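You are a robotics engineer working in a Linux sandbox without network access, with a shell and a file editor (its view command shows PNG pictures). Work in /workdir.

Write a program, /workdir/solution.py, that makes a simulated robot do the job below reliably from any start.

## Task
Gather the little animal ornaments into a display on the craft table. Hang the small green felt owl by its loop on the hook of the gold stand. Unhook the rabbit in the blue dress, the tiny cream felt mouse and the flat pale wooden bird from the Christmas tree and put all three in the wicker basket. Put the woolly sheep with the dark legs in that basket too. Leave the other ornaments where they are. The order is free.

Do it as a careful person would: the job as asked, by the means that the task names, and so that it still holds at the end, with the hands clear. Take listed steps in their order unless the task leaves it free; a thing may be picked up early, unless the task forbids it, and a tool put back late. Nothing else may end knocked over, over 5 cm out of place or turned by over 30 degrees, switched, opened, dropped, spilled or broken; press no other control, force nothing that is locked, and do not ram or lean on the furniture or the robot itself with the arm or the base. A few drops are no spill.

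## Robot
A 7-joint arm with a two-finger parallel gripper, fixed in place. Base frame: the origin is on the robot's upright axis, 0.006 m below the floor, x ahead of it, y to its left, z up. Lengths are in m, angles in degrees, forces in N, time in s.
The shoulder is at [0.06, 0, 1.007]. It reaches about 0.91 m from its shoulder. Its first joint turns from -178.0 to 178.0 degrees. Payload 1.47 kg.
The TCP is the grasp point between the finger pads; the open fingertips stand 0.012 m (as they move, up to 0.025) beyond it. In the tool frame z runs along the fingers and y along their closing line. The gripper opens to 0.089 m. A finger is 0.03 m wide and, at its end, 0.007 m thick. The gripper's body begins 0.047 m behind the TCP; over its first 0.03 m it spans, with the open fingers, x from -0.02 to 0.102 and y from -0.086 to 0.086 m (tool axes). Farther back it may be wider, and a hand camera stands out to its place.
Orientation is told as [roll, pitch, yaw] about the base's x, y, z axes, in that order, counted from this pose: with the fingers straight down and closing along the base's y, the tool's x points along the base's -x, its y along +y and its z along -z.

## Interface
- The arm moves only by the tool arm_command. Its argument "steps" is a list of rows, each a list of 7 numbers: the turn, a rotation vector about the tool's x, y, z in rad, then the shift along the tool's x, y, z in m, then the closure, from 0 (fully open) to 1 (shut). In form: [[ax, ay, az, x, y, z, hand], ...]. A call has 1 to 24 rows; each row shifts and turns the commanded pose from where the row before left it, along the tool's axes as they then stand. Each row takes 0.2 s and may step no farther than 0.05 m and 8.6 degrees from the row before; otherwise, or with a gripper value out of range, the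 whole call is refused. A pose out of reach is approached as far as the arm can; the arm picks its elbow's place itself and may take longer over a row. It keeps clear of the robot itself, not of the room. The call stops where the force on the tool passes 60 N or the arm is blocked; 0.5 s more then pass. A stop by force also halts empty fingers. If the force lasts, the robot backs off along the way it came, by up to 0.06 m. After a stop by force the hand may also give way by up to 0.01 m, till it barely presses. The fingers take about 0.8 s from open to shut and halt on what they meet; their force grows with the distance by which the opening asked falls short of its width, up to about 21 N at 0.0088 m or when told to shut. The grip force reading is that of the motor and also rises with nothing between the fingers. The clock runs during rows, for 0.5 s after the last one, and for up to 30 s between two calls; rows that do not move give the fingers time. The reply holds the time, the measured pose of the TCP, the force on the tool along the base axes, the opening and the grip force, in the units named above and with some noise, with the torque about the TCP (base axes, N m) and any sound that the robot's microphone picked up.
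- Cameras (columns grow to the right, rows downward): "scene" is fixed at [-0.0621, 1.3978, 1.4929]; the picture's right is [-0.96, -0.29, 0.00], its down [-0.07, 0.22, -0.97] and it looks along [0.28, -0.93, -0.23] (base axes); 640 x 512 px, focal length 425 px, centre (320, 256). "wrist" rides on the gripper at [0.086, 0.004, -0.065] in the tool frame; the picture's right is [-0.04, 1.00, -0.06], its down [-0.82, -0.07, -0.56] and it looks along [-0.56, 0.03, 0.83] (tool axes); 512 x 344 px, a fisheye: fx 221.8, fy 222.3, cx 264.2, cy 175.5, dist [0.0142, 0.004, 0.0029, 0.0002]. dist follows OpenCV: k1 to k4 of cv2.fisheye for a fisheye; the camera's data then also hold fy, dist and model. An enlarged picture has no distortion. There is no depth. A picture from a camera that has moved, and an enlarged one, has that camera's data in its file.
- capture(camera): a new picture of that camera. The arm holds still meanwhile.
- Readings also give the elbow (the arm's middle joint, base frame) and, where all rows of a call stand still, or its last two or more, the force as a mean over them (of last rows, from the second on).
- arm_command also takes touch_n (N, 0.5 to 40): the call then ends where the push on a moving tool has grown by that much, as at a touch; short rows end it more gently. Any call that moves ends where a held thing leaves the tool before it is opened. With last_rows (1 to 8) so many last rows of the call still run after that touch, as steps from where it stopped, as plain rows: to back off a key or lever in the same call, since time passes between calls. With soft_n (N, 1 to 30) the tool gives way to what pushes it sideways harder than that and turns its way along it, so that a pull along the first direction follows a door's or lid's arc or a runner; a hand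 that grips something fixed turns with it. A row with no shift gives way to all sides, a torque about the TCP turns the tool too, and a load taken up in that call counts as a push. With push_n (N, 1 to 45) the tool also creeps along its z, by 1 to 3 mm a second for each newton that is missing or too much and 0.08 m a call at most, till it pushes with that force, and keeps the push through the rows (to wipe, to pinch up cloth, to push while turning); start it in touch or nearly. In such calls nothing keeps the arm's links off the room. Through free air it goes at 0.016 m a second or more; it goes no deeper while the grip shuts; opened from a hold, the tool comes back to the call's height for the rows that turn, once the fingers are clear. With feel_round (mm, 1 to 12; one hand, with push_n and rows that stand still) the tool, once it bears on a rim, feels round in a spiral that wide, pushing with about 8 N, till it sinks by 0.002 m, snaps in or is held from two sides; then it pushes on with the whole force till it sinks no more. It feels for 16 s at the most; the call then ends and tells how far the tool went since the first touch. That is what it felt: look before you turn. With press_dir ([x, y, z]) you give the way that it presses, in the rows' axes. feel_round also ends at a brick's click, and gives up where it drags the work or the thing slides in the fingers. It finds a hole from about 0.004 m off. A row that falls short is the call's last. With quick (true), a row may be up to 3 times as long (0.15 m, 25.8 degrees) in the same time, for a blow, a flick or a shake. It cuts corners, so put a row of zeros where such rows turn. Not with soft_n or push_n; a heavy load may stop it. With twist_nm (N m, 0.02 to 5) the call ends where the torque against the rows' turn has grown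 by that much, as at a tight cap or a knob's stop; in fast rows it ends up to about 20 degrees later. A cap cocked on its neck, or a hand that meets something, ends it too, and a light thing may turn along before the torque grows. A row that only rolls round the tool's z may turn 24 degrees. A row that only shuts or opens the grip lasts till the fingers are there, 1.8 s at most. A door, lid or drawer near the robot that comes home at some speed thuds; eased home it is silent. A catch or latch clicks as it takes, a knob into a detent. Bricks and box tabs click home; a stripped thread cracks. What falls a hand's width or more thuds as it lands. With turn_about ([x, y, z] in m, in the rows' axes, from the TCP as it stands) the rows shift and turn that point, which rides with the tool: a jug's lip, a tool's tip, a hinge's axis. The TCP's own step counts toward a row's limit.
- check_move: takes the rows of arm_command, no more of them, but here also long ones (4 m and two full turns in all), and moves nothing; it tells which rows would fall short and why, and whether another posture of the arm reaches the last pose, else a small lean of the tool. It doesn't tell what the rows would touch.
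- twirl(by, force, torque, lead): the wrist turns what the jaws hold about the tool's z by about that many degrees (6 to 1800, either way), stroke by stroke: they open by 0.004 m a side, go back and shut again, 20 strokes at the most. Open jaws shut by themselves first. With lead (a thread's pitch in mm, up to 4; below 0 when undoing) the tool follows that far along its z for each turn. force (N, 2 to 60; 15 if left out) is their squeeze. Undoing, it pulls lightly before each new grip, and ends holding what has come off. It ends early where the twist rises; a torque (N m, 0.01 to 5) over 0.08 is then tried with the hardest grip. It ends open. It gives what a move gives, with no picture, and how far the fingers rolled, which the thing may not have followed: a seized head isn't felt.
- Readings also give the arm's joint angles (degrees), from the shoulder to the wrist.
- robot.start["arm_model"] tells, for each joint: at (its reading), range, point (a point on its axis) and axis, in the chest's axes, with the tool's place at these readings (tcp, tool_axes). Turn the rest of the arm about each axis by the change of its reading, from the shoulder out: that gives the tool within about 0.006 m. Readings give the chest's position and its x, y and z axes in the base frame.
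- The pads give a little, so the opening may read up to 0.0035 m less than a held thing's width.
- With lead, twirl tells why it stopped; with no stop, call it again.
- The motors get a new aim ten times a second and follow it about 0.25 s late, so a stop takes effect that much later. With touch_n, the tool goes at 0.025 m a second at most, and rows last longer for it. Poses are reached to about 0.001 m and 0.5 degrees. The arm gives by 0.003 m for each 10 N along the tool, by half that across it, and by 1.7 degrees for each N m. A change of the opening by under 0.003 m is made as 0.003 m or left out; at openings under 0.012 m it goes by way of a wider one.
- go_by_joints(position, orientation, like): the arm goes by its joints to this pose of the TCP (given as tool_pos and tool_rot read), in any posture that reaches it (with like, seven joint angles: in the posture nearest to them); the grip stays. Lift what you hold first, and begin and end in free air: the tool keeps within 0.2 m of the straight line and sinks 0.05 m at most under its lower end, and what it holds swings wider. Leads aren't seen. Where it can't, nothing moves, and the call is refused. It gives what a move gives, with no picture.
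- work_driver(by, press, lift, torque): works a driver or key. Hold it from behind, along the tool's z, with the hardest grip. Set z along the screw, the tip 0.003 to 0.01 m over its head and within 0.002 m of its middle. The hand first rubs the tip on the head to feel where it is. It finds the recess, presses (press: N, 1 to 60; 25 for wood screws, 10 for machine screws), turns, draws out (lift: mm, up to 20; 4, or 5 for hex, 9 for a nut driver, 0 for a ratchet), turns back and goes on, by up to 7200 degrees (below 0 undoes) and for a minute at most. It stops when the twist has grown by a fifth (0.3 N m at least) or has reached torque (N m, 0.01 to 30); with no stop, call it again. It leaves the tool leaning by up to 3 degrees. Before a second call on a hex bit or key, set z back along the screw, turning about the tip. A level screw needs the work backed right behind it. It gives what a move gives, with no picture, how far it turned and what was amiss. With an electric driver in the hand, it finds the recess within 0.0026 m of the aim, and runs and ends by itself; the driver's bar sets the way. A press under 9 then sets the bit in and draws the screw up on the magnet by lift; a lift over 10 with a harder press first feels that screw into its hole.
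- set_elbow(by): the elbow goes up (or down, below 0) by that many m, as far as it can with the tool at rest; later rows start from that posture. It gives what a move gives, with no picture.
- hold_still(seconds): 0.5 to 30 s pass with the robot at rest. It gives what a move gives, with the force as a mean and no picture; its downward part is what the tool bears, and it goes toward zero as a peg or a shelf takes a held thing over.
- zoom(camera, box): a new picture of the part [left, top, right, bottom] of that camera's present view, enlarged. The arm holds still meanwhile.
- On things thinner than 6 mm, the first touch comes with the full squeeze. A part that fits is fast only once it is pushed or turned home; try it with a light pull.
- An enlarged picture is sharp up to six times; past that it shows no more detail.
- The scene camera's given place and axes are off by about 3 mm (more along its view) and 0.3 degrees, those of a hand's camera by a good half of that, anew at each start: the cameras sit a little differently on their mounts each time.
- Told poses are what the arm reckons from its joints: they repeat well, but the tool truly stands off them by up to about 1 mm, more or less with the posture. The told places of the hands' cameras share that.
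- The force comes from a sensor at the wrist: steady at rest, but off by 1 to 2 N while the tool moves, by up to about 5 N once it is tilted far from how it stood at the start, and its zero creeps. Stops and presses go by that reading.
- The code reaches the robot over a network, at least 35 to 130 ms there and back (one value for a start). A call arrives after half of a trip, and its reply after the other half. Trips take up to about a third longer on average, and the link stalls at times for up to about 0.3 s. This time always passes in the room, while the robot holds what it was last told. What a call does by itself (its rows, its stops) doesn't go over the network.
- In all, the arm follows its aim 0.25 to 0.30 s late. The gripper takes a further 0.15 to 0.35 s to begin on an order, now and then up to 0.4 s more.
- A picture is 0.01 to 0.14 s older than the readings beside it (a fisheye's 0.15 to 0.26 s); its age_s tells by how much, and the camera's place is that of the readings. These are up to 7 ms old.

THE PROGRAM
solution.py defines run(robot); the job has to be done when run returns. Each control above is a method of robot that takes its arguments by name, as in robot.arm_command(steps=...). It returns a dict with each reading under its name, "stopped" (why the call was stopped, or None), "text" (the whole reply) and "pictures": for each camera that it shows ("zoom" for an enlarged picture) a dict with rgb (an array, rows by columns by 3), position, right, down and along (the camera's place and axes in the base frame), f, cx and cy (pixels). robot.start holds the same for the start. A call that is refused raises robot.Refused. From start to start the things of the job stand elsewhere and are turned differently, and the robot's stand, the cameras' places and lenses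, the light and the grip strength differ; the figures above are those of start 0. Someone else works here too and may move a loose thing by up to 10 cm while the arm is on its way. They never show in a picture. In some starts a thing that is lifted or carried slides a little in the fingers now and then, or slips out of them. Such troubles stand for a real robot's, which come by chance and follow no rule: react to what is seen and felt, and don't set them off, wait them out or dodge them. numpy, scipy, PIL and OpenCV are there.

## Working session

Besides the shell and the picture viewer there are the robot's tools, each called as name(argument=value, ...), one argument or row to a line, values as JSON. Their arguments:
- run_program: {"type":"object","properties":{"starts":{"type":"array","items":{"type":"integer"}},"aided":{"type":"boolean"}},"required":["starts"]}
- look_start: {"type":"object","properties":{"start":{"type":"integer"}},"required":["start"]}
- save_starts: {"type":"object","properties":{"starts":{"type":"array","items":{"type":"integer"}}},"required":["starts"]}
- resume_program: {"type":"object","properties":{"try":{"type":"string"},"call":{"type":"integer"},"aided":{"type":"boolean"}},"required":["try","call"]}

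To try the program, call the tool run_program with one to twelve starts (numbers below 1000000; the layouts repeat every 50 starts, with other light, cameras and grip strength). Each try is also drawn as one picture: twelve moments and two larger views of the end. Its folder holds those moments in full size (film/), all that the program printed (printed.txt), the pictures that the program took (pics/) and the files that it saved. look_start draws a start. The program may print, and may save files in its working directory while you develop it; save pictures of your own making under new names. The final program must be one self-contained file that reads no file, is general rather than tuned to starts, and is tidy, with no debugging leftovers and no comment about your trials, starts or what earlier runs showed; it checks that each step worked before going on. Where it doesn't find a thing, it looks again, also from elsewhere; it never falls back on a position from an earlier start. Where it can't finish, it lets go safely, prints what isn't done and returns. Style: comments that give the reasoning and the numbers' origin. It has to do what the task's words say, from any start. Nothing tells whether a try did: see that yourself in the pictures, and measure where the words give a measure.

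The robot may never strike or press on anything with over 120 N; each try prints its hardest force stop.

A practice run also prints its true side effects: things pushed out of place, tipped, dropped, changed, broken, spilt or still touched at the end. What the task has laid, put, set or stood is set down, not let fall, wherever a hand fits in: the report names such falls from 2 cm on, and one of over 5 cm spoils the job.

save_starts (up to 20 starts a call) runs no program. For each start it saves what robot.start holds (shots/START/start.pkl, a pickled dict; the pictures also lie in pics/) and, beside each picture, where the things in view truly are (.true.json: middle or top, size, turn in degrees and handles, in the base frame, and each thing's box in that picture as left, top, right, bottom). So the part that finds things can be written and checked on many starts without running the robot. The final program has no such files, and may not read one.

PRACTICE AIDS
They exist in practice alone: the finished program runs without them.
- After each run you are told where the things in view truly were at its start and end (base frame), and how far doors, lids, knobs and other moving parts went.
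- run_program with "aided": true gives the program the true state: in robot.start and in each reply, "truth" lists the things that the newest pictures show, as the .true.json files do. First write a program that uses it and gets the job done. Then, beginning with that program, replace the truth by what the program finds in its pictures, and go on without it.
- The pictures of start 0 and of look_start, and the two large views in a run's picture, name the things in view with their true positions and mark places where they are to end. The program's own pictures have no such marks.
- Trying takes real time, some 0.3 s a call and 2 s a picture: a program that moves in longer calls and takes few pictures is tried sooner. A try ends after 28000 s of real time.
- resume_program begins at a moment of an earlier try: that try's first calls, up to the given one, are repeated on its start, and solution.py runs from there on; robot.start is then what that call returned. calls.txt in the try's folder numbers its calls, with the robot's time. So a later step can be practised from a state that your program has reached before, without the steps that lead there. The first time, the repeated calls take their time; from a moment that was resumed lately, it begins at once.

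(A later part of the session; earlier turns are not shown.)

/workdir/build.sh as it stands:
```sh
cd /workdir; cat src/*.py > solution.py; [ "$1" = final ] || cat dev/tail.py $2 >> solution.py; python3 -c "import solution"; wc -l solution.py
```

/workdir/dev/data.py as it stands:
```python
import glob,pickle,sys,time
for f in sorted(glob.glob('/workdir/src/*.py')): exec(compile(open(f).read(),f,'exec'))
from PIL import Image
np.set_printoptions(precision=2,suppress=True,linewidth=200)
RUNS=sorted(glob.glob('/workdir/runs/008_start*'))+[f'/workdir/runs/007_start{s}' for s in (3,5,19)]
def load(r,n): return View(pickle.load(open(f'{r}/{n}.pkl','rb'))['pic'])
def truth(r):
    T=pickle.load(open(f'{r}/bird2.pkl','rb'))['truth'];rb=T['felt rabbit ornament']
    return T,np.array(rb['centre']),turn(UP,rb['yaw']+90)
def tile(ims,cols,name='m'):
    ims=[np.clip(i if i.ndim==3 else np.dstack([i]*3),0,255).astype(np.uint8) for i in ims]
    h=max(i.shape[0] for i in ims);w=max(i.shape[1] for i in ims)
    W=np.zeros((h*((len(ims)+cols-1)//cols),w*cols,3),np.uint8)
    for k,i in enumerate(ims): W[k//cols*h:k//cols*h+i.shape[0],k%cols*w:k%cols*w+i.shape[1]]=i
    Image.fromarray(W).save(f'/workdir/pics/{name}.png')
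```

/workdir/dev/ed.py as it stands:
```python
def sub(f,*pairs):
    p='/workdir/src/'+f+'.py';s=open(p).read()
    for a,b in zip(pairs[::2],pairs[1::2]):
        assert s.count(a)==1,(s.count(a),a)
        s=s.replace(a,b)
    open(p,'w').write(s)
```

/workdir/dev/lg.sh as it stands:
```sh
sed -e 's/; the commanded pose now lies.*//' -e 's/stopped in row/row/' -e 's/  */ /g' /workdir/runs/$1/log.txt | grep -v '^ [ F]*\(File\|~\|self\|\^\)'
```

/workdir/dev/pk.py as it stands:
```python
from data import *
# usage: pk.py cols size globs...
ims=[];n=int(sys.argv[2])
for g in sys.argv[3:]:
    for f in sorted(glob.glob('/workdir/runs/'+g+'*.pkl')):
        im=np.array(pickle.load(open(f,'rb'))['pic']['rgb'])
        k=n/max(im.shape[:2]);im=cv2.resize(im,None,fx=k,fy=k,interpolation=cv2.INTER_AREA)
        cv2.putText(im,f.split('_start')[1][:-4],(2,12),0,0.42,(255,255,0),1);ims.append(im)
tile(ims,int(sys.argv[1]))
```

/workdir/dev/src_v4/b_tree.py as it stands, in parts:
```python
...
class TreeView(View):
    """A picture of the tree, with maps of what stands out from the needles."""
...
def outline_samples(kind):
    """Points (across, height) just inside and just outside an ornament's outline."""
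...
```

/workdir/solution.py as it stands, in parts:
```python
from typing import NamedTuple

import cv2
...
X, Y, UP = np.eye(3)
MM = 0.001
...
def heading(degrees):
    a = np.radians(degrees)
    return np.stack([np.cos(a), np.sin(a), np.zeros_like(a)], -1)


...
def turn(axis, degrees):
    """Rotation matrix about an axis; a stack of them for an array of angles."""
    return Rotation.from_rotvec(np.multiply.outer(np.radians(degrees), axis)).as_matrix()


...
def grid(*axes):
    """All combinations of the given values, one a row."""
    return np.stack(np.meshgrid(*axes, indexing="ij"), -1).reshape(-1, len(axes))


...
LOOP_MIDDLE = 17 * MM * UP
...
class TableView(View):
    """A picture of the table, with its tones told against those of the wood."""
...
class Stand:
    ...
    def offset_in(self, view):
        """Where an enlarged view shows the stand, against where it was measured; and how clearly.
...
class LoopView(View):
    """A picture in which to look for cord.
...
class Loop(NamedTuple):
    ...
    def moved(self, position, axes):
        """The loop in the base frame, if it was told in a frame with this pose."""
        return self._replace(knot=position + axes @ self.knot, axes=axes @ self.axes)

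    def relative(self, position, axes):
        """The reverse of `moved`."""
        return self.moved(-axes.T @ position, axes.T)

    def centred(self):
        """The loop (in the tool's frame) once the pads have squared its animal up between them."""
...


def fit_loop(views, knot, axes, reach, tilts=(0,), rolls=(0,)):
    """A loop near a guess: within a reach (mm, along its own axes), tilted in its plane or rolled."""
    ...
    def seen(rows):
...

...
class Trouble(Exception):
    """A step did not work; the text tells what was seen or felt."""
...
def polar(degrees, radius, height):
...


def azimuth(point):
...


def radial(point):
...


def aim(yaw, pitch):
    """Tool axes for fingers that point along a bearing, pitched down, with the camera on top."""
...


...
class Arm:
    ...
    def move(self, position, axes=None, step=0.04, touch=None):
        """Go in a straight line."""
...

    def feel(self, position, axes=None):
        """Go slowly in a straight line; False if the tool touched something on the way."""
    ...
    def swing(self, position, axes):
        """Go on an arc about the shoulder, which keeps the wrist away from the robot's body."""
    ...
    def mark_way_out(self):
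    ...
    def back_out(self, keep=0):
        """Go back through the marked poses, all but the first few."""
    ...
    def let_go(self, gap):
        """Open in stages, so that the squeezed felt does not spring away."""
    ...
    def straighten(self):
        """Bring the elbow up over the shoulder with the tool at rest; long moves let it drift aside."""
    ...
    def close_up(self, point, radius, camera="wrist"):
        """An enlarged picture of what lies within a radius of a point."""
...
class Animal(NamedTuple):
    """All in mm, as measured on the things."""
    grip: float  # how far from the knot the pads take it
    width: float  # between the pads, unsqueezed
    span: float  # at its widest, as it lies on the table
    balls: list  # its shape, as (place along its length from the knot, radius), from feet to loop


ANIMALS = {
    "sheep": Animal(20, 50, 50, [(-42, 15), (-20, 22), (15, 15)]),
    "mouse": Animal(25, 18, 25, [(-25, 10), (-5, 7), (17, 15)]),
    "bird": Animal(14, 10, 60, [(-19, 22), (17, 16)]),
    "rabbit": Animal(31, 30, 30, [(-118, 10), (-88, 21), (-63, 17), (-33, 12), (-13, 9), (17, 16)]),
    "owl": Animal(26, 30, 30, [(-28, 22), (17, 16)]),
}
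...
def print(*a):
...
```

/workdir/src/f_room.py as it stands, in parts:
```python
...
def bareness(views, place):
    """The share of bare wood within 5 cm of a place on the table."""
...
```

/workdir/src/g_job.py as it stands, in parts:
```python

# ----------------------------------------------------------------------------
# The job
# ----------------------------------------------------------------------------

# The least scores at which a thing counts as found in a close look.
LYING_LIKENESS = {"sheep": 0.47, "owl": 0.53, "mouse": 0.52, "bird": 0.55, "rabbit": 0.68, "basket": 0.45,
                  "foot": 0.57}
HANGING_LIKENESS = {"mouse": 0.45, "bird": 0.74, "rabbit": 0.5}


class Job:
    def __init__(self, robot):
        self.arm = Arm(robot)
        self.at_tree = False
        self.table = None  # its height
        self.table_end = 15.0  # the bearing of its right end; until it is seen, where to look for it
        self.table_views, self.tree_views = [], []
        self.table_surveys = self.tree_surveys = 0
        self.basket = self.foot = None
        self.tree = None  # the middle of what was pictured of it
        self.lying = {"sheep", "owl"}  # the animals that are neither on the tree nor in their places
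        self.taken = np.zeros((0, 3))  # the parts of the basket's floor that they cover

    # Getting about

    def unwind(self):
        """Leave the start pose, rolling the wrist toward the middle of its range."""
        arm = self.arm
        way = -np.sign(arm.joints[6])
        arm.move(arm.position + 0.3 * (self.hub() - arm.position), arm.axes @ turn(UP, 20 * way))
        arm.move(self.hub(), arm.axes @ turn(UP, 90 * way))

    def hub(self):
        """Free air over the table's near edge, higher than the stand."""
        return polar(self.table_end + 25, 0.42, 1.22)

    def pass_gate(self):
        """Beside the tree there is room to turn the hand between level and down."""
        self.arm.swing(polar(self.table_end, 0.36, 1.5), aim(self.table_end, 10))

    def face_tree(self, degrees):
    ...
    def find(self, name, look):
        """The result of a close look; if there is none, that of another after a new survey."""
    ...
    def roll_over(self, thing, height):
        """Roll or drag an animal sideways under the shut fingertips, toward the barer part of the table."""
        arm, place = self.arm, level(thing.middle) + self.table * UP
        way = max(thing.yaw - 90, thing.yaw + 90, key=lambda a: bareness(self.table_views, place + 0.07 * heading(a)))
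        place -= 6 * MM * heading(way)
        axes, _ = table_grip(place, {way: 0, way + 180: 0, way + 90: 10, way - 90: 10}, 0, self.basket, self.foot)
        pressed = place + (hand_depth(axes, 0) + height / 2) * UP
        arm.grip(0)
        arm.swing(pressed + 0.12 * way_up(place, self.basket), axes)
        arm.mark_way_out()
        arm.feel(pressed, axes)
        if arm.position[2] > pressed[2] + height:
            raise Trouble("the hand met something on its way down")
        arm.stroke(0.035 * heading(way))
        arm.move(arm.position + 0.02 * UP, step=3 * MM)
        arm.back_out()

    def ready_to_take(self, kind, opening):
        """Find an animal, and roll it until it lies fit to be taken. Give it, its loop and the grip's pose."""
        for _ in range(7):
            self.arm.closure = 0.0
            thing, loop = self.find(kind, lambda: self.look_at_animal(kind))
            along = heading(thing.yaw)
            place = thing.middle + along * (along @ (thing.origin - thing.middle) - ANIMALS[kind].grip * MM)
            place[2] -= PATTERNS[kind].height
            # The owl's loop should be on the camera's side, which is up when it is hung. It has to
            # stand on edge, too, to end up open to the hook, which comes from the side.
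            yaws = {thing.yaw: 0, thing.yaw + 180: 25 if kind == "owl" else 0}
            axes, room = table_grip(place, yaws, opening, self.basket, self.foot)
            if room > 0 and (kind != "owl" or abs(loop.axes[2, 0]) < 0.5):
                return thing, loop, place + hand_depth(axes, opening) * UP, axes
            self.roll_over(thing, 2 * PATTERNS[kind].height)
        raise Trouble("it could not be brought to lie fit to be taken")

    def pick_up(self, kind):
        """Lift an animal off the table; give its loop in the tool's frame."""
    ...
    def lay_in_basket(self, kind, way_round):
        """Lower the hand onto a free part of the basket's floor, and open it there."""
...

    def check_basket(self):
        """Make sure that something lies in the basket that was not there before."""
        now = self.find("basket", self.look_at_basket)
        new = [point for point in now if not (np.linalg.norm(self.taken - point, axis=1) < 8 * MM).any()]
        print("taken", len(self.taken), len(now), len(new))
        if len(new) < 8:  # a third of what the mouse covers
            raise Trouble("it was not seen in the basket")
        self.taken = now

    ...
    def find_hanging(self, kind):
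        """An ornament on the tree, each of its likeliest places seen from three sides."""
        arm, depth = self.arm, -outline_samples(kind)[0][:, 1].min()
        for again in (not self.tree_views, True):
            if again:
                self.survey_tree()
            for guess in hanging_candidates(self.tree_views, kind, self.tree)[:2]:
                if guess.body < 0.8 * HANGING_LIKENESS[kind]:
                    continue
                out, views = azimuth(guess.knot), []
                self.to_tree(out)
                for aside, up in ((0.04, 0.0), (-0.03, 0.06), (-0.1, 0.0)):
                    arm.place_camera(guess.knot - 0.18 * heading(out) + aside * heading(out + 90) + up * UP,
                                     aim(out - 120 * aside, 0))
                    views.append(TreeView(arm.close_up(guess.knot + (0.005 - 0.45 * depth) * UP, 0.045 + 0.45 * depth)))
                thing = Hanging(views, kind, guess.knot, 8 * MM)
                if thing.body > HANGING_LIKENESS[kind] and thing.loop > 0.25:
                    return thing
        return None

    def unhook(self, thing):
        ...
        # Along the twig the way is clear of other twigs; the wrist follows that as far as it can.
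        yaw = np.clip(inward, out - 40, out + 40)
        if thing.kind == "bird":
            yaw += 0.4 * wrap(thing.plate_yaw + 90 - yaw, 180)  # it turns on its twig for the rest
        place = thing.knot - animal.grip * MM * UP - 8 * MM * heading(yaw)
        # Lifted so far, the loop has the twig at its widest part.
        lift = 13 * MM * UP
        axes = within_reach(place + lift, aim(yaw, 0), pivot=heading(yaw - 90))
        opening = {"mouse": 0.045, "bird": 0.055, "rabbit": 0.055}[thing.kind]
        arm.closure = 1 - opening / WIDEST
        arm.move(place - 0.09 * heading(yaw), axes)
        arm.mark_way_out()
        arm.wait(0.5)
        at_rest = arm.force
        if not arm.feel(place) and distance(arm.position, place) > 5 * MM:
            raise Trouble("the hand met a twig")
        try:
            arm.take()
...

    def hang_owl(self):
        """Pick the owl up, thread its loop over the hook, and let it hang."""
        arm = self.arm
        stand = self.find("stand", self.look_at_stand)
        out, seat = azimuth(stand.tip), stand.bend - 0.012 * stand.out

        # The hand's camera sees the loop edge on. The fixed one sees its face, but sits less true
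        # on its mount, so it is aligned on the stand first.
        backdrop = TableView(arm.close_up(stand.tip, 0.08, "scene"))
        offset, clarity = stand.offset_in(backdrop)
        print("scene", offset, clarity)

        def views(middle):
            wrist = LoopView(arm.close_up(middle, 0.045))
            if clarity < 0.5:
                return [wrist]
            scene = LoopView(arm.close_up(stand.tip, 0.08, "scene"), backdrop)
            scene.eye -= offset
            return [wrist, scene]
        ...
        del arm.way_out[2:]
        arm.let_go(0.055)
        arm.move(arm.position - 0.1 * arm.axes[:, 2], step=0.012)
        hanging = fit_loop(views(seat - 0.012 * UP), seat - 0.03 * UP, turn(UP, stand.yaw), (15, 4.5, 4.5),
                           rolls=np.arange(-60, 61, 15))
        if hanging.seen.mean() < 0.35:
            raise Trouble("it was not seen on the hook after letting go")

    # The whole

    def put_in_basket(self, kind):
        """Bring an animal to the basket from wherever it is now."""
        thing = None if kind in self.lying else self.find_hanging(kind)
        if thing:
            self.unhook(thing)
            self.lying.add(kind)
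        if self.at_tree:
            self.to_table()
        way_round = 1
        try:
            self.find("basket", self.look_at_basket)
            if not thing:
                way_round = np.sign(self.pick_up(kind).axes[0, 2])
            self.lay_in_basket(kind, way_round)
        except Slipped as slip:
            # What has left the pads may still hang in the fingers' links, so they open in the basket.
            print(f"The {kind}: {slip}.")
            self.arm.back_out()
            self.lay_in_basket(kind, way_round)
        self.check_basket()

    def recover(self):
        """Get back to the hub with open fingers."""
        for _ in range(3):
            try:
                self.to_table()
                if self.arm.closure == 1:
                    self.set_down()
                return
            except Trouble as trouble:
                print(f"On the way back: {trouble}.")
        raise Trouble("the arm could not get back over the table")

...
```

```bash
cd /workdir/dev && rm -rf src_v5 && cp -r ../src src_v5 && python3 - <<'E'
from ed import *
sub('a_geometry','from typing import NamedTuple\n','''"""Gather the animal ornaments: sheep, mouse, bird and rabbit into the basket, the owl onto the stand's hook.

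There is no depth, so each thing is found by fitting its shape and colours to pictures that the hand's
camera takes from several places: first a survey, then a close look right before the hand goes there.
Heights are settled by touch. Each step is checked by the fingers' gap, the force or a new picture;
after any trouble the arm backs out the way it came, sets down what it holds and looks anew.

Lengths are in m and angles in degrees, in the base frame, unless a comment says otherwise.
"""

from typing import NamedTuple
''')
sub('f_room','''    span: float  # at its widest, as it lies on the table
''','''    span: float  # at its widest, as it lies on the table
    area: float  # what it hides of the basket's floor from above, in square mm
''','Animal(20, 50, 50, [','Animal(20, 50, 50, 1250, [','Animal(25, 18, 25, [','Animal(25, 18, 25, 450, [',
'Animal(14, 10, 60, [','Animal(14, 10, 60, 500, [','Animal(31, 30, 30, [','Animal(31, 30, 30, 2500, [','Animal(26, 30, 30, [','Animal(26, 30, 30, 1100, [')
sub('g_job','''    def check_basket(self):
        """Make sure that something lies in the basket that was not there before."""
''','''    def check_basket(self, area):
        """Make sure that so much of the basket's floor (square mm) is newly covered."""
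''','''        print("taken", len(self.taken), len(now), len(new))
        if len(new) < 8:  # a third of what the mouse covers
''','''        if len(new) * 5**2 < area:  # the points lie 5 mm apart
''','''        way_round = 1
        try:''','''        # What the fingers felt all the way down may lie mostly on the others, so a part of it is proof enough.
        way_round, proof = 1, 0.25
        try:''','''            self.lay_in_basket(kind, way_round)
        self.check_basket()
''','''            self.lay_in_basket(kind, way_round)
            proof = 0.6
        self.check_basket(proof * ANIMALS[kind].area)
''')
s=open('/workdir/src/g_job.py').read()
a,b=s.index('    # The owl\n'),s.index('    # The whole\n')
s=s[:a]+s[b:]
s=s.replace('''    def recover(self):''','''    def hang_owl(self):
        """Pick the owl up, thread its loop over the hook, and let it hang."""
        hook = Hook(self.arm, self.find("stand", self.look_at_stand))
        loop = self.pick_up("owl")
        # Gripped more than about 25 degrees askew, or head down, its loop could not be squared to the hook.
        if abs(loop.axes[1, 2]) > 0.4 or (aim(0, 16) @ loop.axes)[2, 2] < 0.8:
            raise Trouble("it has to be taken anew where there is more room")
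        hook.approach(loop.centred(), self.table)
        hook.release(hook.thread(loop))

    def recover(self):''')
open('/workdir/src/g_job.py','w').write(s)
open('/workdir/src/f_whook.py','w').write('''

# ----------------------------------------------------------------------------
# Hanging the owl
# ----------------------------------------------------------------------------


class Hook:
    """The work at the stand's hook, watched by both cameras. Held loops are told in the tool's frame."""

    def __init__(self, arm, stand):
        self.arm, self.stand = arm, stand
        self.seat = stand.bend - 0.012 * stand.out  # on the level part, behind the upturned tip
        # The hand's camera sees the loop edge on. The fixed one sees its face, but sits less true
        # on its mount, so it is aligned on the stand first.
        self.backdrop = TableView(self.scene_picture())
        self.offset, self.clarity = stand.offset_in(self.backdrop)

    def scene_picture(self):
        return self.arm.close_up(self.stand.tip, 0.08, "scene")

    def views(self, middle):
        """Pictures of a place near the hook; the fixed camera's only if the tree does not hide the stand."""
        wrist = LoopView(self.arm.close_up(middle, 0.045))
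        if self.clarity < 0.5:
            return [wrist]
        scene = LoopView(self.scene_picture(), self.backdrop)
        scene.eye -= self.offset
        return [wrist, scene]

    def measured(self, loop):
        """The held loop as it sits now: the felt may have slid or turned between the pads."""
        arm = self.arm
        guess = loop.centred().moved(arm.position, arm.axes)
        fit = fit_loop(self.views(guess.knot + guess.axes @ LOOP_MIDDLE), guess.knot, guess.axes, (3, 15, 15),
                       tilts=np.arange(-36, 37, 12))
        if fit.seen.max() < 0.4:
            raise Trouble("the loop was not seen in the hand")
        return fit.relative(arm.position, arm.axes)

    def holding(self, loop, point):
        """The tool pose that squares the loop to the hook, with its middle at a point."""
        # With the fingers any more level, the wrist would hang as low as the basket's rim.
        out, rows = azimuth(self.stand.tip), grid(np.arange(-35, 36), np.arange(8, 25))
        R = aim(out + rows[:, 0], rows[:, 1])
        square = np.abs(R @ loop.axes[:, 0] @ self.stand.out) + R @ loop.axes[:, 2] @ UP
        R = R[np.argmax(square + 0.3 * R[:, :, 2] @ heading(out))]
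        return point - R @ (loop.knot + loop.axes @ LOOP_MIDDLE), R

    def approach(self, loop, table):
        """Turn the owl upright and bring its loop in front of the hook's tip."""
        arm, out = self.arm, azimuth(self.stand.tip)
        place, axes = self.holding(loop, self.stand.tip + 0.025 * self.stand.out)
        # The wrist bends over from down to level only while it stays in the arm's plane.
        arm.swing(polar(out, radial(place) - 0.2, table + 0.16), aim(out, 80))
        arm.straighten()
        arm.mark_way_out()
        arm.swing(polar(out, radial(place) - 0.15, place[2]), aim(out, 8))
        arm.mark_way_out()
        arm.move(place - 0.08 * axes[:, 2], axes)
        arm.mark_way_out()
        if not arm.feel(place):
            raise Trouble("the hand met something on its way to the hook")

    def thread(self, loop):
        """Lead the loop over the tip and along the rod; give it as it is seen there."""
        arm, stand = self.arm, self.stand
        course = stand.tip + 0.02 * stand.out, stand.tip + 4 * MM * stand.out, stand.bend + 2 * MM * UP, self.seat
        for _ in range(3):
            loop = self.measured(loop)
            for point in course:
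                arm.mark_way_out()
                if not arm.feel(*self.holding(loop, point)):
                    break
            else:
                loop = self.measured(loop)
                shift, clarity = stand.offset_in(TableView(arm.close_up(stand.bend, 0.045)))
                if clarity < 0.4 or np.linalg.norm(shift) > 0.01:
                    raise Trouble("the hook is no longer where it was seen")
                now = loop.moved(arm.position, arm.axes)
                miss = now.axes.T @ (self.seat - now.knot) - LOOP_MIDDLE
                if np.linalg.norm(miss[1:]) < 0.01:  # the play that the rod has in the loop
                    return now
            arm.back_out(keep=3)  # to the front of the tip
        raise Trouble("the loop did not go over the hook")

    def release(self, threaded):
        """Lower the loop's top onto the rod, let go, and see that it hangs."""
        arm = self.arm
        # The loop's sides close in on the rod 26 mm over the knot.
        arm.feel(arm.position + self.seat - threaded.knot - 26 * MM * threaded.axes[:, 2])
        del arm.way_out[2:]  # the empty hand leaves straight back, not along the rod
        arm.let_go(0.055)
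        arm.move(arm.position - 0.1 * arm.axes[:, 2], step=0.012)
        hanging = fit_loop(self.views(self.seat - 0.012 * UP), self.seat - 0.03 * UP, turn(UP, self.stand.yaw),
                           (15, 4.5, 4.5), rolls=np.arange(-60, 61, 15))
        if hanging.seen.mean() < 0.35:
            raise Trouble("it was not seen on the hook after letting go")
''')
E
cd .. && sh build.sh final && awk 'length>115 {print FILENAME": "FNR": "length}' src/*.py; awk 'length>110' solution.py | wc -l; grep -n "print(" solution.py; python3 -m pyflakes solution.py 2>&1 | head
```

```text
1491 solution.py
src/g_job.py: 161: 118
src/g_job.py: 300: 120
25
1431:            print(f"The {kind}: {slip}.")
1456:                print(f"On the way back: {trouble}.")
1470:                print(f"The {kind}: {trouble}.")
1490:        print(f"Stopped: {trouble}.")
1491:    print(f"Not done: the {', the '.join(undone)}." if undone else "All five animals are in their places.")
python3.13: No module named pyflakes
```

```bash
cd /workdir/dev && python3 - <<'E'
from ed import *
sub('g_job','''        way = max(thing.yaw - 90, thing.yaw + 90, key=lambda a: bareness(self.table_views, place + 0.07 * heading(a)))
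''','''        way = max(thing.yaw - 90, thing.yaw + 90,
                  key=lambda side: bareness(self.table_views, place + 0.07 * heading(side)))
''','''                    views.append(TreeView(arm.close_up(guess.knot + (0.005 - 0.45 * depth) * UP, 0.045 + 0.45 * depth)))
''','''                    views.append(TreeView(arm.close_up(guess.knot + (0.005 - half) * UP, 0.045 + half)))
''','''        arm, depth = self.arm, -outline_samples(kind)[0][:, 1].min()
''','''        arm, half = self.arm, -0.45 * outline_samples(kind)[0][:, 1].min()  # about half its length
''','''        opening = {"mouse": 0.045, "bird": 0.055, "rabbit": 0.055}[thing.kind]
''','''        # At least a centimetre to spare on each side, and no more, for the sake of the twigs around.
        opening = 0.045 if thing.kind == "mouse" else 0.055
''')
E
cd .. && sh build.sh
```

```text
1555 solution.py
```

run_program(
  starts=[253,255,257,258,260,261,262,267,268,269,273,277],
)

```text
start 253: the program ran to its end; ended at 437 s after 285 calls; force stops 0; side effects: none; picture: runs/037_start253/film.png
truly, at the start (base frame, m): felt owl ornament middle [0.524, 0.017, 0.772], turned 4.0 degrees; display stand hook top [0.719, 0.054, 1.061], turned -158.0 degrees; wooden bird ornament middle [0.265, -0.476, 1.39], turned -87.0 degrees; wicker basket middle [0.461, 0.336, 0.807], turned -65.0 degrees; felt rabbit ornament middle [0.268, -0.561, 1.589], turned -87.0 degrees; felt mouse ornament middle [0.303, -0.487, 1.517], turned -87.0 degrees; felt sheep ornament middle [0.405, -0.019, 0.771], turned 5.0 degrees
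truly, at the end (base frame, m): felt owl ornament middle [0.725, 0.039, 1.021], turned 133.0 degrees; display stand hook top [0.719, 0.054, 1.061], turned -158.0 degrees; wooden bird ornament middle [0.426, 0.379, 0.775], turned 30.0 degrees; wicker basket middle [0.462, 0.337, 0.807], turned -65.0 degrees; felt rabbit ornament middle [0.468, 0.305, 0.789], turned 10.0 degrees; felt mouse ornament middle [0.516, 0.306, 0.775], turned 106.0 degrees; felt sheep ornament middle [0.496, 0.353, 0.779], turned 135.0 degrees
truly, parts that move: green fold-out ornament cover turns from 0 (shut) to 355 (open) degrees: -0 at the start, -0 to -0 on the way, -0 at the end; brown fold-out ornament cover turns from 0 (shut) to 355 (open) degrees: 354.8 at the start, 354.8 to 354.8 on the way, 354.8 at the end
All five animals are in their places.

start 255: the program ran to its end; ended at 427 s after 256 calls; force stops 0; side effects: none; picture: runs/037_start255/film.png
truly, at the start (base frame, m): felt owl ornament middle [0.527, -0.006, 0.78], turned 1.0 degrees; display stand hook top [0.76, 0.032, 1.069], turned 161.0 degrees; wooden bird ornament middle [0.232, -0.477, 1.397], turned -92.0 degrees; wicker basket middle [0.487, 0.367, 0.813], turned -86.0 degrees; felt rabbit ornament middle [0.227, -0.562, 1.596], turned -92.0 degrees; felt mouse ornament middle [0.269, -0.491, 1.524], turned -92.0 degrees; felt sheep ornament middle [0.405, -0.03, 0.779], turned 4.0 degrees
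truly, at the end (base frame, m): felt owl ornament middle [0.764, 0.043, 1.03], turned 106.0 degrees; display stand hook top [0.76, 0.033, 1.069], turned 161.0 degrees; wooden bird ornament middle [0.478, 0.269, 0.782], turned 116.0 degrees; wicker basket middle [0.488, 0.368, 0.813], turned -86.0 degrees; felt rabbit ornament middle [0.49, 0.391, 0.809], turned -144.0 degrees; felt mouse ornament middle [0.522, 0.339, 0.787], turned -101.0 degrees; felt sheep ornament middle [0.523, 0.385, 0.787], turned 104.0 degrees
truly, parts that move: green fold-out ornament cover turns from 0 (shut) to 355 (open) degrees: -0 at the start, -0 to -0 on the way, -0 at the end
All five animals are in their places.

start 257: the program ran to its end; ended at 396 s after 255 calls; force stops 0; side effects: none; picture: runs/037_start257/film.png
truly, at the start (base frame, m): felt owl ornament middle [0.386, 0.321, 0.778], turned 45.0 degrees; display stand hook top [0.494, 0.484, 1.067], turned -126.0 degrees; wicker basket middle [0.197, 0.449, 0.813], turned -47.0 degrees; felt rabbit ornament middle [0.58, -0.28, 1.594], turned -45.0 degrees; felt mouse ornament middle [0.557, -0.201, 1.522], turned -45.0 degrees; felt sheep ornament middle [0.32, 0.216, 0.777], turned 47.0 degrees; large lace bow middle [0.431, -0.32, 1.131], turned -45.0 degrees; teal paper honeycomb ball middle [0.686, 0.001, 1.307], turned -45.0 degrees; large ribbon bow middle [0.453, -0.399, 1.243], turned -45.0 degrees; pink paper honeycomb drop middle [0.491, -0.392, 1.068], turned -45.0 degrees
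truly, at the end (base frame, m): felt owl ornament middle [0.487, 0.489, 1.027], turned 171.0 degrees; display stand hook top [0.494, 0.484, 1.067], turned -126.0 degrees; wooden bird ornament middle [0.121, 0.476, 0.78], turned -19.0 degrees; wicker basket middle [0.197, 0.449, 0.813], turned -47.0 degrees; felt rabbit ornament middle [0.204, 0.427, 0.811], turned 68.0 degrees; felt mouse ornament middle [0.242, 0.436, 0.786], turned 81.0 degrees; felt sheep ornament middle [0.212, 0.484, 0.785], turned 150.0 degrees
truly, parts that move: green fold-out ornament cover turns from 0 (shut) to 355 (open) degrees: -0 at the start, -0 to -0 on the way, -0 at the end; brown fold-out ornament cover turns from 0 (shut) to 355 (open) degrees: 354.8 at the start, 354.8 to 354.8 on the way, 354.8 at the end
All five animals are in their places.

start 258: the program ran to its end; ended at 402 s after 256 calls; force stops 0; side effects: none; picture: runs/037_start258/film.png
truly, at the start (base frame, m): felt owl ornament middle [0.613, 0.08, 0.768], turned 3.0 degrees; display stand hook top [0.816, 0.112, 1.057], turned -165.0 degrees; wooden bird ornament middle [0.35, -0.41, 1.386], turned -88.0 degrees; wicker basket middle [0.503, 0.284, 0.804], turned -98.0 degrees; felt rabbit ornament middle [0.351, -0.495, 1.585], turned -88.0 degrees; felt mouse ornament middle [0.387, -0.422, 1.513], turned -88.0 degrees; felt sheep ornament middle [0.493, 0.046, 0.768], turned 5.0 degrees; large lace bow middle [0.214, -0.424, 1.122], turned -88.0 degrees; teal paper honeycomb ball middle [0.619, -0.359, 1.298], turned -88.0 degrees
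truly, at the end (base frame, m): felt owl ornament middle [0.814, 0.12, 1.018], turned 135.0 degrees; display stand hook top [0.816, 0.112, 1.057], turned -165.0 degrees; wooden bird ornament middle [0.546, 0.352, 0.771], turned -90.0 degrees; wicker basket middle [0.504, 0.284, 0.804], turned -98.0 degrees; felt rabbit ornament middle [0.497, 0.265, 0.794], turned -6.0 degrees; felt mouse ornament middle [0.519, 0.236, 0.776], turned 52.0 degrees; felt sheep ornament middle [0.539, 0.29, 0.776], turned 83.0 degrees
truly, parts that move: green fold-out ornament cover turns from 0 (shut) to 355 (open) degrees: -0 at the start, -0 to -0 on the way, -0 at the end
All five animals are in their places.

start 260: the program ran to its end; ended at 418 s after 258 calls; force stops 0; side effects: none; picture: runs/037_start260/film.png
truly, at the start (base frame, m): felt owl ornament middle [0.41, 0.587, 0.781], turned 50.0 degrees; display stand hook top [0.491, 0.744, 1.069], turned -114.0 degrees; wooden bird ornament middle [0.592, 0.059, 1.398], turned -40.0 degrees; wicker basket middle [0.181, 0.68, 0.816], turned -14.0 degrees; felt rabbit ornament middle [0.656, 0.003, 1.597], turned -40.0 degrees; felt mouse ornament middle [0.626, 0.079, 1.525], turned -40.0 degrees; felt sheep ornament middle [0.352, 0.473, 0.779], turned 53.0 degrees; large lace bow middle [0.511, -0.051, 1.133], turned -40.0 degrees; large ribbon bow middle [0.54, -0.128, 1.246], turned -40.0 degrees; pink paper honeycomb drop middle [0.577, -0.117, 1.071], turned -40.0 degrees; knitted skate ornament middle [0.608, -0.17, 1.332], turned -40.0 degrees; white paper honeycomb drop middle [0.569, -0.229, 1.056], turned -40.0 degrees; large bead garland middle [0.733, -0.123, 1.23];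 small ribbon bow middle [0.682, -0.287, 1.095], turned -40.0 degrees
truly, at the end (base frame, m): felt owl ornament middle [0.483, 0.746, 1.03], turned 175.0 degrees; display stand hook top [0.49, 0.742, 1.069], turned -113.0 degrees; wooden bird ornament middle [0.259, 0.701, 0.783], turned -162.0 degrees; wicker basket middle [0.183, 0.682, 0.816], turned -14.0 degrees; felt rabbit ornament middle [0.161, 0.7, 0.807], turned -123.0 degrees; felt mouse ornament middle [0.148, 0.72, 0.788], turned -17.0 degrees; felt sheep ornament middle [0.205, 0.716, 0.787], turned 169.0 degrees
truly, parts that move: right table drawer slides from 0 (shut) to 320 (open) mm: 0 at the start, 0 to 0 on the way, 0 at the end; green fold-out ornament cover turns from 0 (shut) to 355 (open) degrees: -0 at the start, -0 to -0 on the way, -0 at the end
All five animals are in their places.

start 261: the program ran to its end; ended at 406 s after 258 calls; force stops 0; side effects: none; picture: runs/037_start261/film.png
truly, at the start (base frame, m): felt owl ornament middle [0.392, 0.351, 0.78], turned 41.0 degrees; display stand hook top [0.502, 0.515, 1.069], turned -131.0 degrees; wicker basket middle [0.15, 0.535, 0.816], turned -47.0 degrees; felt rabbit ornament middle [0.54, -0.264, 1.596], turned -50.0 degrees; felt mouse ornament middle [0.524, -0.183, 1.524], turned -50.0 degrees; felt sheep ornament middle [0.319, 0.25, 0.779], turned 43.0 degrees; large lace bow middle [0.389, -0.292, 1.133], turned -50.0 degrees; teal paper honeycomb ball middle [0.668, 0.008, 1.309], turned -50.0 degrees; large ribbon bow middle [0.405, -0.373, 1.245], turned -50.0 degrees; pink paper honeycomb drop middle [0.443, -0.368, 1.07], turned -50.0 degrees
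truly, at the end (base frame, m): felt owl ornament middle [0.494, 0.521, 1.03], turned 170.0 degrees; display stand hook top [0.502, 0.515, 1.069], turned -131.0 degrees; wooden bird ornament middle [0.126, 0.61, 0.782], turned -45.0 degrees; wicker basket middle [0.151, 0.535, 0.816], turned -47.0 degrees; felt rabbit ornament middle [0.16, 0.517, 0.813], turned 64.0 degrees; felt mouse ornament middle [0.151, 0.578, 0.787], turned -62.0 degrees; felt sheep ornament middle [0.175, 0.534, 0.787], turned -56.0 degrees
truly, parts that move: green fold-out ornament cover turns from 0 (shut) to 355 (open) degrees: -0 at the start, -0 to -0 on the way, -0 at the end; brown fold-out ornament cover turns from 0 (shut) to 355 (open) degrees: 354.8 at the start, 354.8 to 354.8 on the way, 354.8 at the end
All five animals are in their places.

start 262: the program ran to its end; ended at 408 s after 257 calls; force stops 0; side effects: none; picture: runs/037_start262/film.png
truly, at the start (base frame, m): felt owl ornament middle [0.511, 0.417, 0.776], turned 39.0 degrees; display stand hook top [0.63, 0.553, 1.064], turned -129.0 degrees; wooden bird ornament middle [0.583, -0.136, 1.393], turned -52.0 degrees; wicker basket middle [0.245, 0.644, 0.809], turned -39.0 degrees; felt rabbit ornament middle [0.634, -0.205, 1.592], turned -52.0 degrees; felt mouse ornament middle [0.621, -0.124, 1.52], turned -52.0 degrees; felt sheep ornament middle [0.431, 0.317, 0.774], turned 41.0 degrees; large lace bow middle [0.481, -0.228, 1.128], turned -52.0 degrees; large ribbon bow middle [0.495, -0.309, 1.241], turned -52.0 degrees; pink paper honeycomb drop middle [0.533, -0.306, 1.066], turned -52.0 degrees; knitted skate ornament middle [0.553, -0.364, 1.327], turned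 -52.0 degrees
truly, at the end (base frame, m): felt owl ornament middle [0.619, 0.562, 1.025], turned 163.0 degrees; display stand hook top [0.63, 0.553, 1.064], turned -129.0 degrees; wooden bird ornament middle [0.184, 0.696, 0.802], turned -36.0 degrees; wicker basket middle [0.245, 0.644, 0.809], turned -39.0 degrees; felt rabbit ornament middle [0.252, 0.629, 0.796], turned 12.0 degrees; felt mouse ornament middle [0.243, 0.686, 0.782], turned -51.0 degrees; felt sheep ornament middle [0.277, 0.649, 0.781], turned -51.0 degrees
truly, parts that move: green fold-out ornament cover turns from 0 (shut) to 355 (open) degrees: -0 at the start, -0 to -0 on the way, -0 at the end; right table drawer slides from 0 (shut) to 320 (open) mm: 0 at the start, 0 to 0 on the way, 0 at the end; brown fold-out ornament cover turns from 0 (shut) to 355 (open) degrees: 354.8 at the start, 354.8 to 354.8 on the way, 354.8 at the end
All five animals are in their places.

start 267: the program ran to its end; ended at 405 s after 256 calls; force stops 0; side effects: none; picture: runs/037_start267/film.png
truly, at the start (base frame, m): felt owl ornament middle [0.561, 0.004, 0.778], turned 0.0 degrees; display stand hook top [0.765, 0.052, 1.067], turned -163.0 degrees; wooden bird ornament middle [0.27, -0.47, 1.396], turned -91.0 degrees; wicker basket middle [0.503, 0.251, 0.812], turned -85.0 degrees; felt rabbit ornament middle [0.266, -0.555, 1.595], turned -91.0 degrees; felt mouse ornament middle [0.307, -0.484, 1.523], turned -91.0 degrees; felt sheep ornament middle [0.44, -0.024, 0.777], turned 1.0 degrees
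truly, at the end (base frame, m): felt owl ornament middle [0.762, 0.061, 1.028], turned 136.0 degrees; display stand hook top [0.765, 0.052, 1.067], turned -163.0 degrees; wooden bird ornament middle [0.468, 0.308, 0.781], turned -14.0 degrees; wicker basket middle [0.504, 0.252, 0.812], turned -85.0 degrees; felt rabbit ornament middle [0.49, 0.251, 0.792], turned -15.0 degrees; felt mouse ornament middle [0.539, 0.232, 0.785], turned -96.0 degrees; felt sheep ornament middle [0.538, 0.271, 0.785], turned 97.0 degrees
truly, parts that move: green fold-out ornament cover turns from 0 (shut) to 355 (open) degrees: -0 at the start, -0 to -0 on the way, -0 at the end
All five animals are in their places.

start 268: the program ran to its end; ended at 397 s after 255 calls; force stops 0; side effects: none; picture: runs/037_start268/film.png
truly, at the start (base frame, m): felt owl ornament middle [0.398, 0.331, 0.772], turned 43.0 degrees; display stand hook top [0.553, 0.486, 1.061], turned -148.0 degrees; wooden bird ornament middle [0.5, -0.215, 1.39], turned -49.0 degrees; wicker basket middle [0.216, 0.457, 0.808], turned -32.0 degrees; felt rabbit ornament middle [0.555, -0.281, 1.589], turned -49.0 degrees; felt mouse ornament middle [0.537, -0.2, 1.517], turned -49.0 degrees; felt sheep ornament middle [0.327, 0.231, 0.771], turned 45.0 degrees; large lace bow middle [0.403, -0.311, 1.125], turned -49.0 degrees; teal paper honeycomb ball middle [0.678, -0.007, 1.302], turned -49.0 degrees; large ribbon bow middle [0.421, -0.392, 1.238], turned -49.0 degrees; pink paper honeycomb drop middle [0.459, -0.387, 1.063], turned -49.0 degrees
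truly, at the end (base frame, m): felt owl ornament middle [0.549, 0.494, 1.022], turned 159.0 degrees; display stand hook top [0.553, 0.486, 1.061], turned -148.0 degrees; wooden bird ornament middle [0.139, 0.466, 0.775], turned -5.0 degrees; wicker basket middle [0.216, 0.459, 0.808], turned -32.0 degrees; felt rabbit ornament middle [0.216, 0.451, 0.791], turned 50.0 degrees; felt mouse ornament middle [0.264, 0.456, 0.78], turned 95.0 degrees; felt sheep ornament middle [0.238, 0.489, 0.779], turned 148.0 degrees
truly, parts that move: green fold-out ornament cover turns from 0 (shut) to 355 (open) degrees: -0 at the start, -0 to -0 on the way, -0 at the end
All five animals are in their places.

start 269: the program ran to its end; ended at 481 s after 275 calls; force stops 0; side effects: none; picture: runs/037_start269/film.png
truly, at the start (base frame, m): felt owl ornament middle [0.334, 0.381, 0.778], turned 46.0 degrees; display stand hook top [0.444, 0.563, 1.067], turned -120.0 degrees; wooden bird ornament middle [0.476, -0.156, 1.396], turned -45.0 degrees; wicker basket middle [0.019, 0.642, 0.812], turned 55.0 degrees; felt rabbit ornament middle [0.535, -0.218, 1.595], turned -45.0 degrees; felt mouse ornament middle [0.512, -0.139, 1.522], turned -45.0 degrees; felt sheep ornament middle [0.27, 0.275, 0.777], turned 48.0 degrees; large lace bow middle [0.386, -0.259, 1.131], turned -45.0 degrees; teal paper honeycomb ball middle [0.638, 0.065, 1.308], turned -45.0 degrees; large ribbon bow middle [0.41, -0.338, 1.244], turned -45.0 degrees; pink paper honeycomb drop middle [0.447, -0.33, 1.069], turned -45.0 degrees; bauble middle [0.648, 0.227, 1.048], turned -45.0 degrees
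truly, at the end (base frame, m): felt owl ornament middle [0.454, 0.557, 1.027], turned 171.0 degrees; display stand hook top [0.444, 0.563, 1.067], turned -120.0 degrees; wooden bird ornament middle [0.476, -0.156, 1.396], turned -45.0 degrees; wicker basket middle [0.02, 0.643, 0.812], turned 55.0 degrees; felt rabbit ornament middle [0.034, 0.648, 0.812], turned 167.0 degrees; felt mouse ornament middle [-0.011, 0.645, 0.785], turned -130.0 degrees; felt sheep ornament middle [0.017, 0.66, 0.785], turned 40.0 degrees
truly, parts that move: green fold-out ornament cover turns from 0 (shut) to 355 (open) degrees: -0 at the start, -0 to -0 on the way, -0 at the end; brown fold-out ornament cover turns from 0 (shut) to 355 (open) degrees: 354.8 at the start, 354.8 to 354.8 on the way, 354.8 at the end
The bird: the arm fell short of a pose.
On the way back: the arm fell short of a pose.
The bird: the arm fell short of a pose.
On the way back: the arm fell short of a pose.
The bird: the arm fell short of a pose.
On the way back: the arm fell short of a pose.
The bird: the arm fell short of a pose.
The bird: the arm fell short of a pose.
On the way back: the arm fell short of a pose.
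Not done: the bird.

start 273: the program ran to its end; ended at 404 s after 258 calls; force stops 0; side effects: none; picture: runs/037_start273/film.png
truly, at the start (base frame, m): felt owl ornament middle [0.532, -0.026, 0.783], turned -1.0 degrees; display stand hook top [0.769, 0.01, 1.072], turned 162.0 degrees; wicker basket middle [0.477, 0.141, 0.817], turned 172.0 degrees; felt rabbit ornament middle [0.232, -0.582, 1.6], turned -92.0 degrees; felt mouse ornament middle [0.273, -0.511, 1.528], turned -92.0 degrees; felt sheep ornament middle [0.411, -0.051, 0.782], turned 2.0 degrees
truly, at the end (base frame, m): felt owl ornament middle [0.771, 0.02, 1.033], turned 105.0 degrees; display stand hook top [0.769, 0.01, 1.072], turned 162.0 degrees; wooden bird ornament middle [0.524, 0.145, 0.786], turned -68.0 degrees; wicker basket middle [0.533, 0.155, 0.817], turned 172.0 degrees; felt rabbit ornament middle [0.511, 0.164, 0.812], turned -114.0 degrees; felt mouse ornament middle [0.581, 0.181, 0.79], turned 155.0 degrees; felt sheep ornament middle [0.489, 0.181, 0.79], turned 172.0 degrees
truly, parts that move: green fold-out ornament cover turns from 0 (shut) to 355 (open) degrees: -0 at the start, -0 to -0 on the way, -0 at the end; brown fold-out ornament cover turns from 0 (shut) to 355 (open) degrees: 354.8 at the start, 354.8 to 354.8 on the way, 354.8 at the end
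All five animals are in their places.

start 277: the program ran to its end; ended at 561 s after 334 calls; force stops 0; side effects: none; picture: runs/037_start277/film.png
truly, at the start (base frame, m): felt owl ornament middle [0.401, 0.482, 0.782], turned 53.0 degrees; display stand hook top [0.529, 0.654, 1.071], turned -131.0 degrees; wicker basket middle [0.076, 0.669, 0.817], turned 124.0 degrees; felt rabbit ornament middle [0.644, -0.1, 1.598], turned -41.0 degrees; felt mouse ornament middle [0.615, -0.024, 1.526], turned -41.0 degrees; felt sheep ornament middle [0.345, 0.373, 0.781], turned 52.0 degrees; large lace bow middle [0.498, -0.152, 1.135], turned -41.0 degrees; large ribbon bow middle [0.527, -0.229, 1.247], turned -41.0 degrees; pink paper honeycomb drop middle [0.564, -0.219, 1.072], turned -41.0 degrees; knitted skate ornament middle [0.595, -0.273, 1.334], turned -41.0 degrees; teal paper honeycomb ball middle [0.727, 0.188, 1.311], turned -41.0 degrees
truly, at the end (base frame, m): felt owl ornament middle [0.521, 0.661, 1.032], turned 172.0 degrees; display stand hook top [0.529, 0.654, 1.071], turned -131.0 degrees; wooden bird ornament middle [0.013, 0.684, 0.784], turned 123.0 degrees; wicker basket middle [0.076, 0.672, 0.817], turned 124.0 degrees; felt rabbit ornament middle [0.095, 0.642, 0.813], turned 55.0 degrees; felt mouse ornament middle [0.091, 0.704, 0.789], turned 114.0 degrees; felt sheep ornament middle [0.111, 0.668, 0.791], turned -53.0 degrees
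truly, parts that move: green fold-out ornament cover turns from 0 (shut) to 355 (open) degrees: -0 at the start, -0 to -0 on the way, -0 at the end; right table drawer slides from 0 (shut) to 320 (open) mm: 0 at the start, 0 to 0 on the way, 0 at the end; brown fold-out ornament cover turns from 0 (shut) to 355 (open) degrees: 354.8 at the start, 354.8 to 354.8 on the way, 354.8 at the end
The sheep: it slipped from the fingers.
The sheep: it was not seen in the basket.
The sheep: it slipped from the fingers.
The sheep: it was not seen in the basket.
All five animals are in their places.
```

```bash
cd /workdir && sh dev/lg.sh 037_start269 | grep -m2 -B9 -A3 "PRINT" | cut -c1-290; sh dev/lg.sh 037_start269 | grep "out of reach" | cut -c1-260 | tail -7;  echo; grep -c leant runs/037*/log.txt | cut -d: -f2 | tr '\n' ' '; echo; grep "out of reach" runs/03[1567]*/log.txt | grep -v "035_start21[45]\|start269" | sed 's/  */ /g' | cut -c1-280 | head -20
```

```text
 FIT Lying basket/1 likeness=0.62 middle=[0.019 0.637 0.852] yaw=234.46 origin=[0.019 0.637 0.852]
 FIT Hanging bird/4 kind=bird knot=[ 0.597 -0.1 1.589] plate_yaw=149.23 loop_yaw=174.54 body=0.62 loop=0.6
 FIT Hanging bird/4 kind=bird knot=[ 0.594 -0.1 1.589] plate_yaw=42.17 loop_yaw=5.43 body=0.59 loop=0.55
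109 to_table:1114 t182 [0.213 0.393 1.219] [ 61 -4 7 79 1 105 -1] [-0.2 -0.2 0.2] 0.0888 0.0
110 straighten:801 t183 [0.212 0.393 1.219] [ 61 -4 7 79 1 105 -1] [-0.1 -0.1 0.2] 0.0888 0.0
111 pass_gate:1100 t186 [0.319 0.248 1.5 ] [ 54 -46 -4 110 -13 36 8] [-1.3 0.8 0.4] 0.0888 0.1
112 face_tree:1105 t189 [ 0.364 -0.057 1.51 ] [ 11 -56 -8 118 -36 31 25] [-1.8 -0.3 0.1] 0.0888 0.1
113 find_hanging:1358 t191 [ 0.495 -0.046 1.497] [ 0 -35 -4 111 -40 18 37] [-1.8 -0.2 0.1] 0.0888 0.0
115 find_hanging:1358 t192 [ 0.494 -0.097 1.538] [ 20 -34 -21 101 -27 23 15] [ -8. 11.2 -30.2] 0.0872 0.1
PRINT The bird: the arm fell short of a pose.
116 face_tree:1105 t195 [ 0.354 -0.077 1.525] [ 10 -56 -9 116 -34 30 21] [-1.9 -0.3 0.1] 0.0888 0.1
PRINT On the way back: the arm fell short of a pose.
117 face_tree:1105 t195 [ 0.36 -0.079 1.509] [ 6 -56 -8 118 -34 31 24] [-1.8 -0.2 0.1] 0.0888 0.0
118 pass_gate:1100 t198 [0.32 0.249 1.501] [ 52 -45 -3 109 -10 37 7] [-1.6 0.1 0.4] 0.0888 0.0
119 to_table:1114 t201 [0.212 0.393 1.219] [ 62 -4 7 79 1 104 -1] [-0.4 0. -0.1] 0.0888 0.0

0 0 0 0 0 0 0 0 0 0 0 0 
runs/037_start260/log.txt:156 lay_in_basket:1301 t255 [0.249 0.694 0.857] [ 74 70 4 25 -4 85 -91] [0.2 0.3 0.2] 0.0207 0.2 out of reach, approached as far as the arm can: row 7 (row 7: the arm is stretched; short by 0.003 m and 0.0 degrees)
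```

```bash
cd /workdir && sh dev/lg.sh 037_start269 | grep "survey_tree\|FIT Hanging" | cut -c1-150 | head -24; cd dev; python3 pk.py 7 256 '037_start269/*survey_tree' '031_start119/*survey_tree'; cat t_hang4.py | head -40
```

```text
55 survey_tree:1341 t96 [ 0.348 -0.048 1.538] [ 6 -54 -2 111 -37 38 28] [-1.7 -0.1 -1. ] 0.0888 0.1
57 survey_tree:1341 t97 [ 0.335 -0.107 1.481] [ 16 -66 -15 125 -36 30 18] [-1.6 -0.3 -0.3] 0.0888 0.1
59 survey_tree:1341 t99 [ 0.326 -0.166 1.56 ] [ 33 -59 -22 100 -28 44 1] [-1.8 -0.3 0. ] 0.0888 0.1
61 survey_tree:1341 t100 [ 0.318 -0.214 1.5 ] [ 40 -72 -28 108 -28 46 -8] [-1.9 -0.3 0.1] 0.0888 0.1
 FIT Hanging mouse/4 kind=mouse knot=[ 0.51 -0.141 1.521] plate_yaw=241.96 loop_yaw=2.87 body=0.76 loop=0.5
 FIT Hanging mouse/4 kind=mouse knot=[ 0.621 -0.082 1.457] plate_yaw=225.97 loop_yaw=133.6 body=0.51 loop=0.08
 FIT Hanging kind=mouse knot=[ 0.513 -0.141 1.52 ] plate_yaw=81.97 loop_yaw=173.73 body=0.63 loop=0.79
 FIT Hanging bird/4 kind=bird knot=[ 0.597 -0.1 1.589] plate_yaw=149.23 loop_yaw=174.54 body=0.62 loop=0.6
 FIT Hanging bird/4 kind=bird knot=[ 0.594 -0.1 1.589] plate_yaw=42.17 loop_yaw=5.43 body=0.59 loop=0.55
 FIT Hanging bird/4 kind=bird knot=[ 0.597 -0.1 1.589] plate_yaw=149.23 loop_yaw=174.54 body=0.62 loop=0.6
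 FIT Hanging bird/4 kind=bird knot=[ 0.594 -0.1 1.589] plate_yaw=42.17 loop_yaw=5.43 body=0.59 loop=0.55
 FIT Hanging bird/4 kind=bird knot=[ 0.597 -0.1 1.589] plate_yaw=149.23 loop_yaw=174.54 body=0.62 loop=0.6
 FIT Hanging bird/4 kind=bird knot=[ 0.594 -0.1 1.589] plate_yaw=42.17 loop_yaw=5.43 body=0.59 loop=0.55
 FIT Hanging bird/4 kind=bird knot=[ 0.597 -0.1 1.589] plate_yaw=149.23 loop_yaw=174.54 body=0.62 loop=0.6
 FIT Hanging bird/4 kind=bird knot=[ 0.594 -0.1 1.589] plate_yaw=42.17 loop_yaw=5.43 body=0.59 loop=0.55
 FIT Hanging bird/4 kind=bird knot=[ 0.597 -0.1 1.589] plate_yaw=149.23 loop_yaw=174.54 body=0.62 loop=0.6
 FIT Hanging bird/4 kind=bird knot=[ 0.594 -0.1 1.589] plate_yaw=42.17 loop_yaw=5.43 body=0.59 loop=0.55
 FIT Hanging rabbit/4 kind=rabbit knot=[ 0.534 -0.222 1.639] plate_yaw=129.23 loop_yaw=41.57 body=0.71 loop=0.55
 FIT Hanging rabbit/4 kind=rabbit knot=[ 0.534 -0.222 1.639] plate_yaw=172.21 loop_yaw=41.27 body=0.71 loop=0.55
 FIT Hanging kind=rabbit knot=[ 0.531 -0.221 1.638] plate_yaw=163.57 loop_yaw=41.65 body=0.7 loop=0.76
from t_hang import *
first={}
for r,kind,knot,body,fs in sets('02[5-9]*'):
    if kind=='bird': first.setdefault(r,(knot,fs,body))
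ims=[]
for i,(r,(knot,cf,body)) in enumerate(first.items()):
    if i%2!=int(sys.argv[1]): continue
    fs=[f for f in sorted(glob.glob(r+'/*survey_tree_w.pkl'))][3:7]
    V=[TreeView(pickle.load(open(f,'rb'))['pic']) for f in fs]
    C=[TreeView(pickle.load(open(f,'rb'))['pic']) for f in cf]
    mid=polar(azimuth(V[0].eye)-5,0.56,1.52)
    rival=hanging_candidates(V,'bird',mid)[1]
    for v in V+C: v.solid['bird']=v.solid['bird']*ramp(blur(v.stands_out(2),1),0.05,0.3)
    out=[(round(f.body,2),round(f.loop,2),*map(int,np.round((f.knot-knot)*100))) for f in hanging_candidates(V,'bird',mid)[:2]]
    print(r[-12:],*out,body,round(Hanging(C,'bird',knot,0.004).body,2),flush=True)
    if len(ims)<6:
        im=V[1].rgb.copy();cv2.circle(im,tuple(int(x) for x in V[1].project(rival.knot)),4,(255,0,0),-1);ims+=[im,V[1].solid['mouse']*255,V[1].solid['bird']*255]
if sys.argv[1]=='0': tile(ims,3)
```

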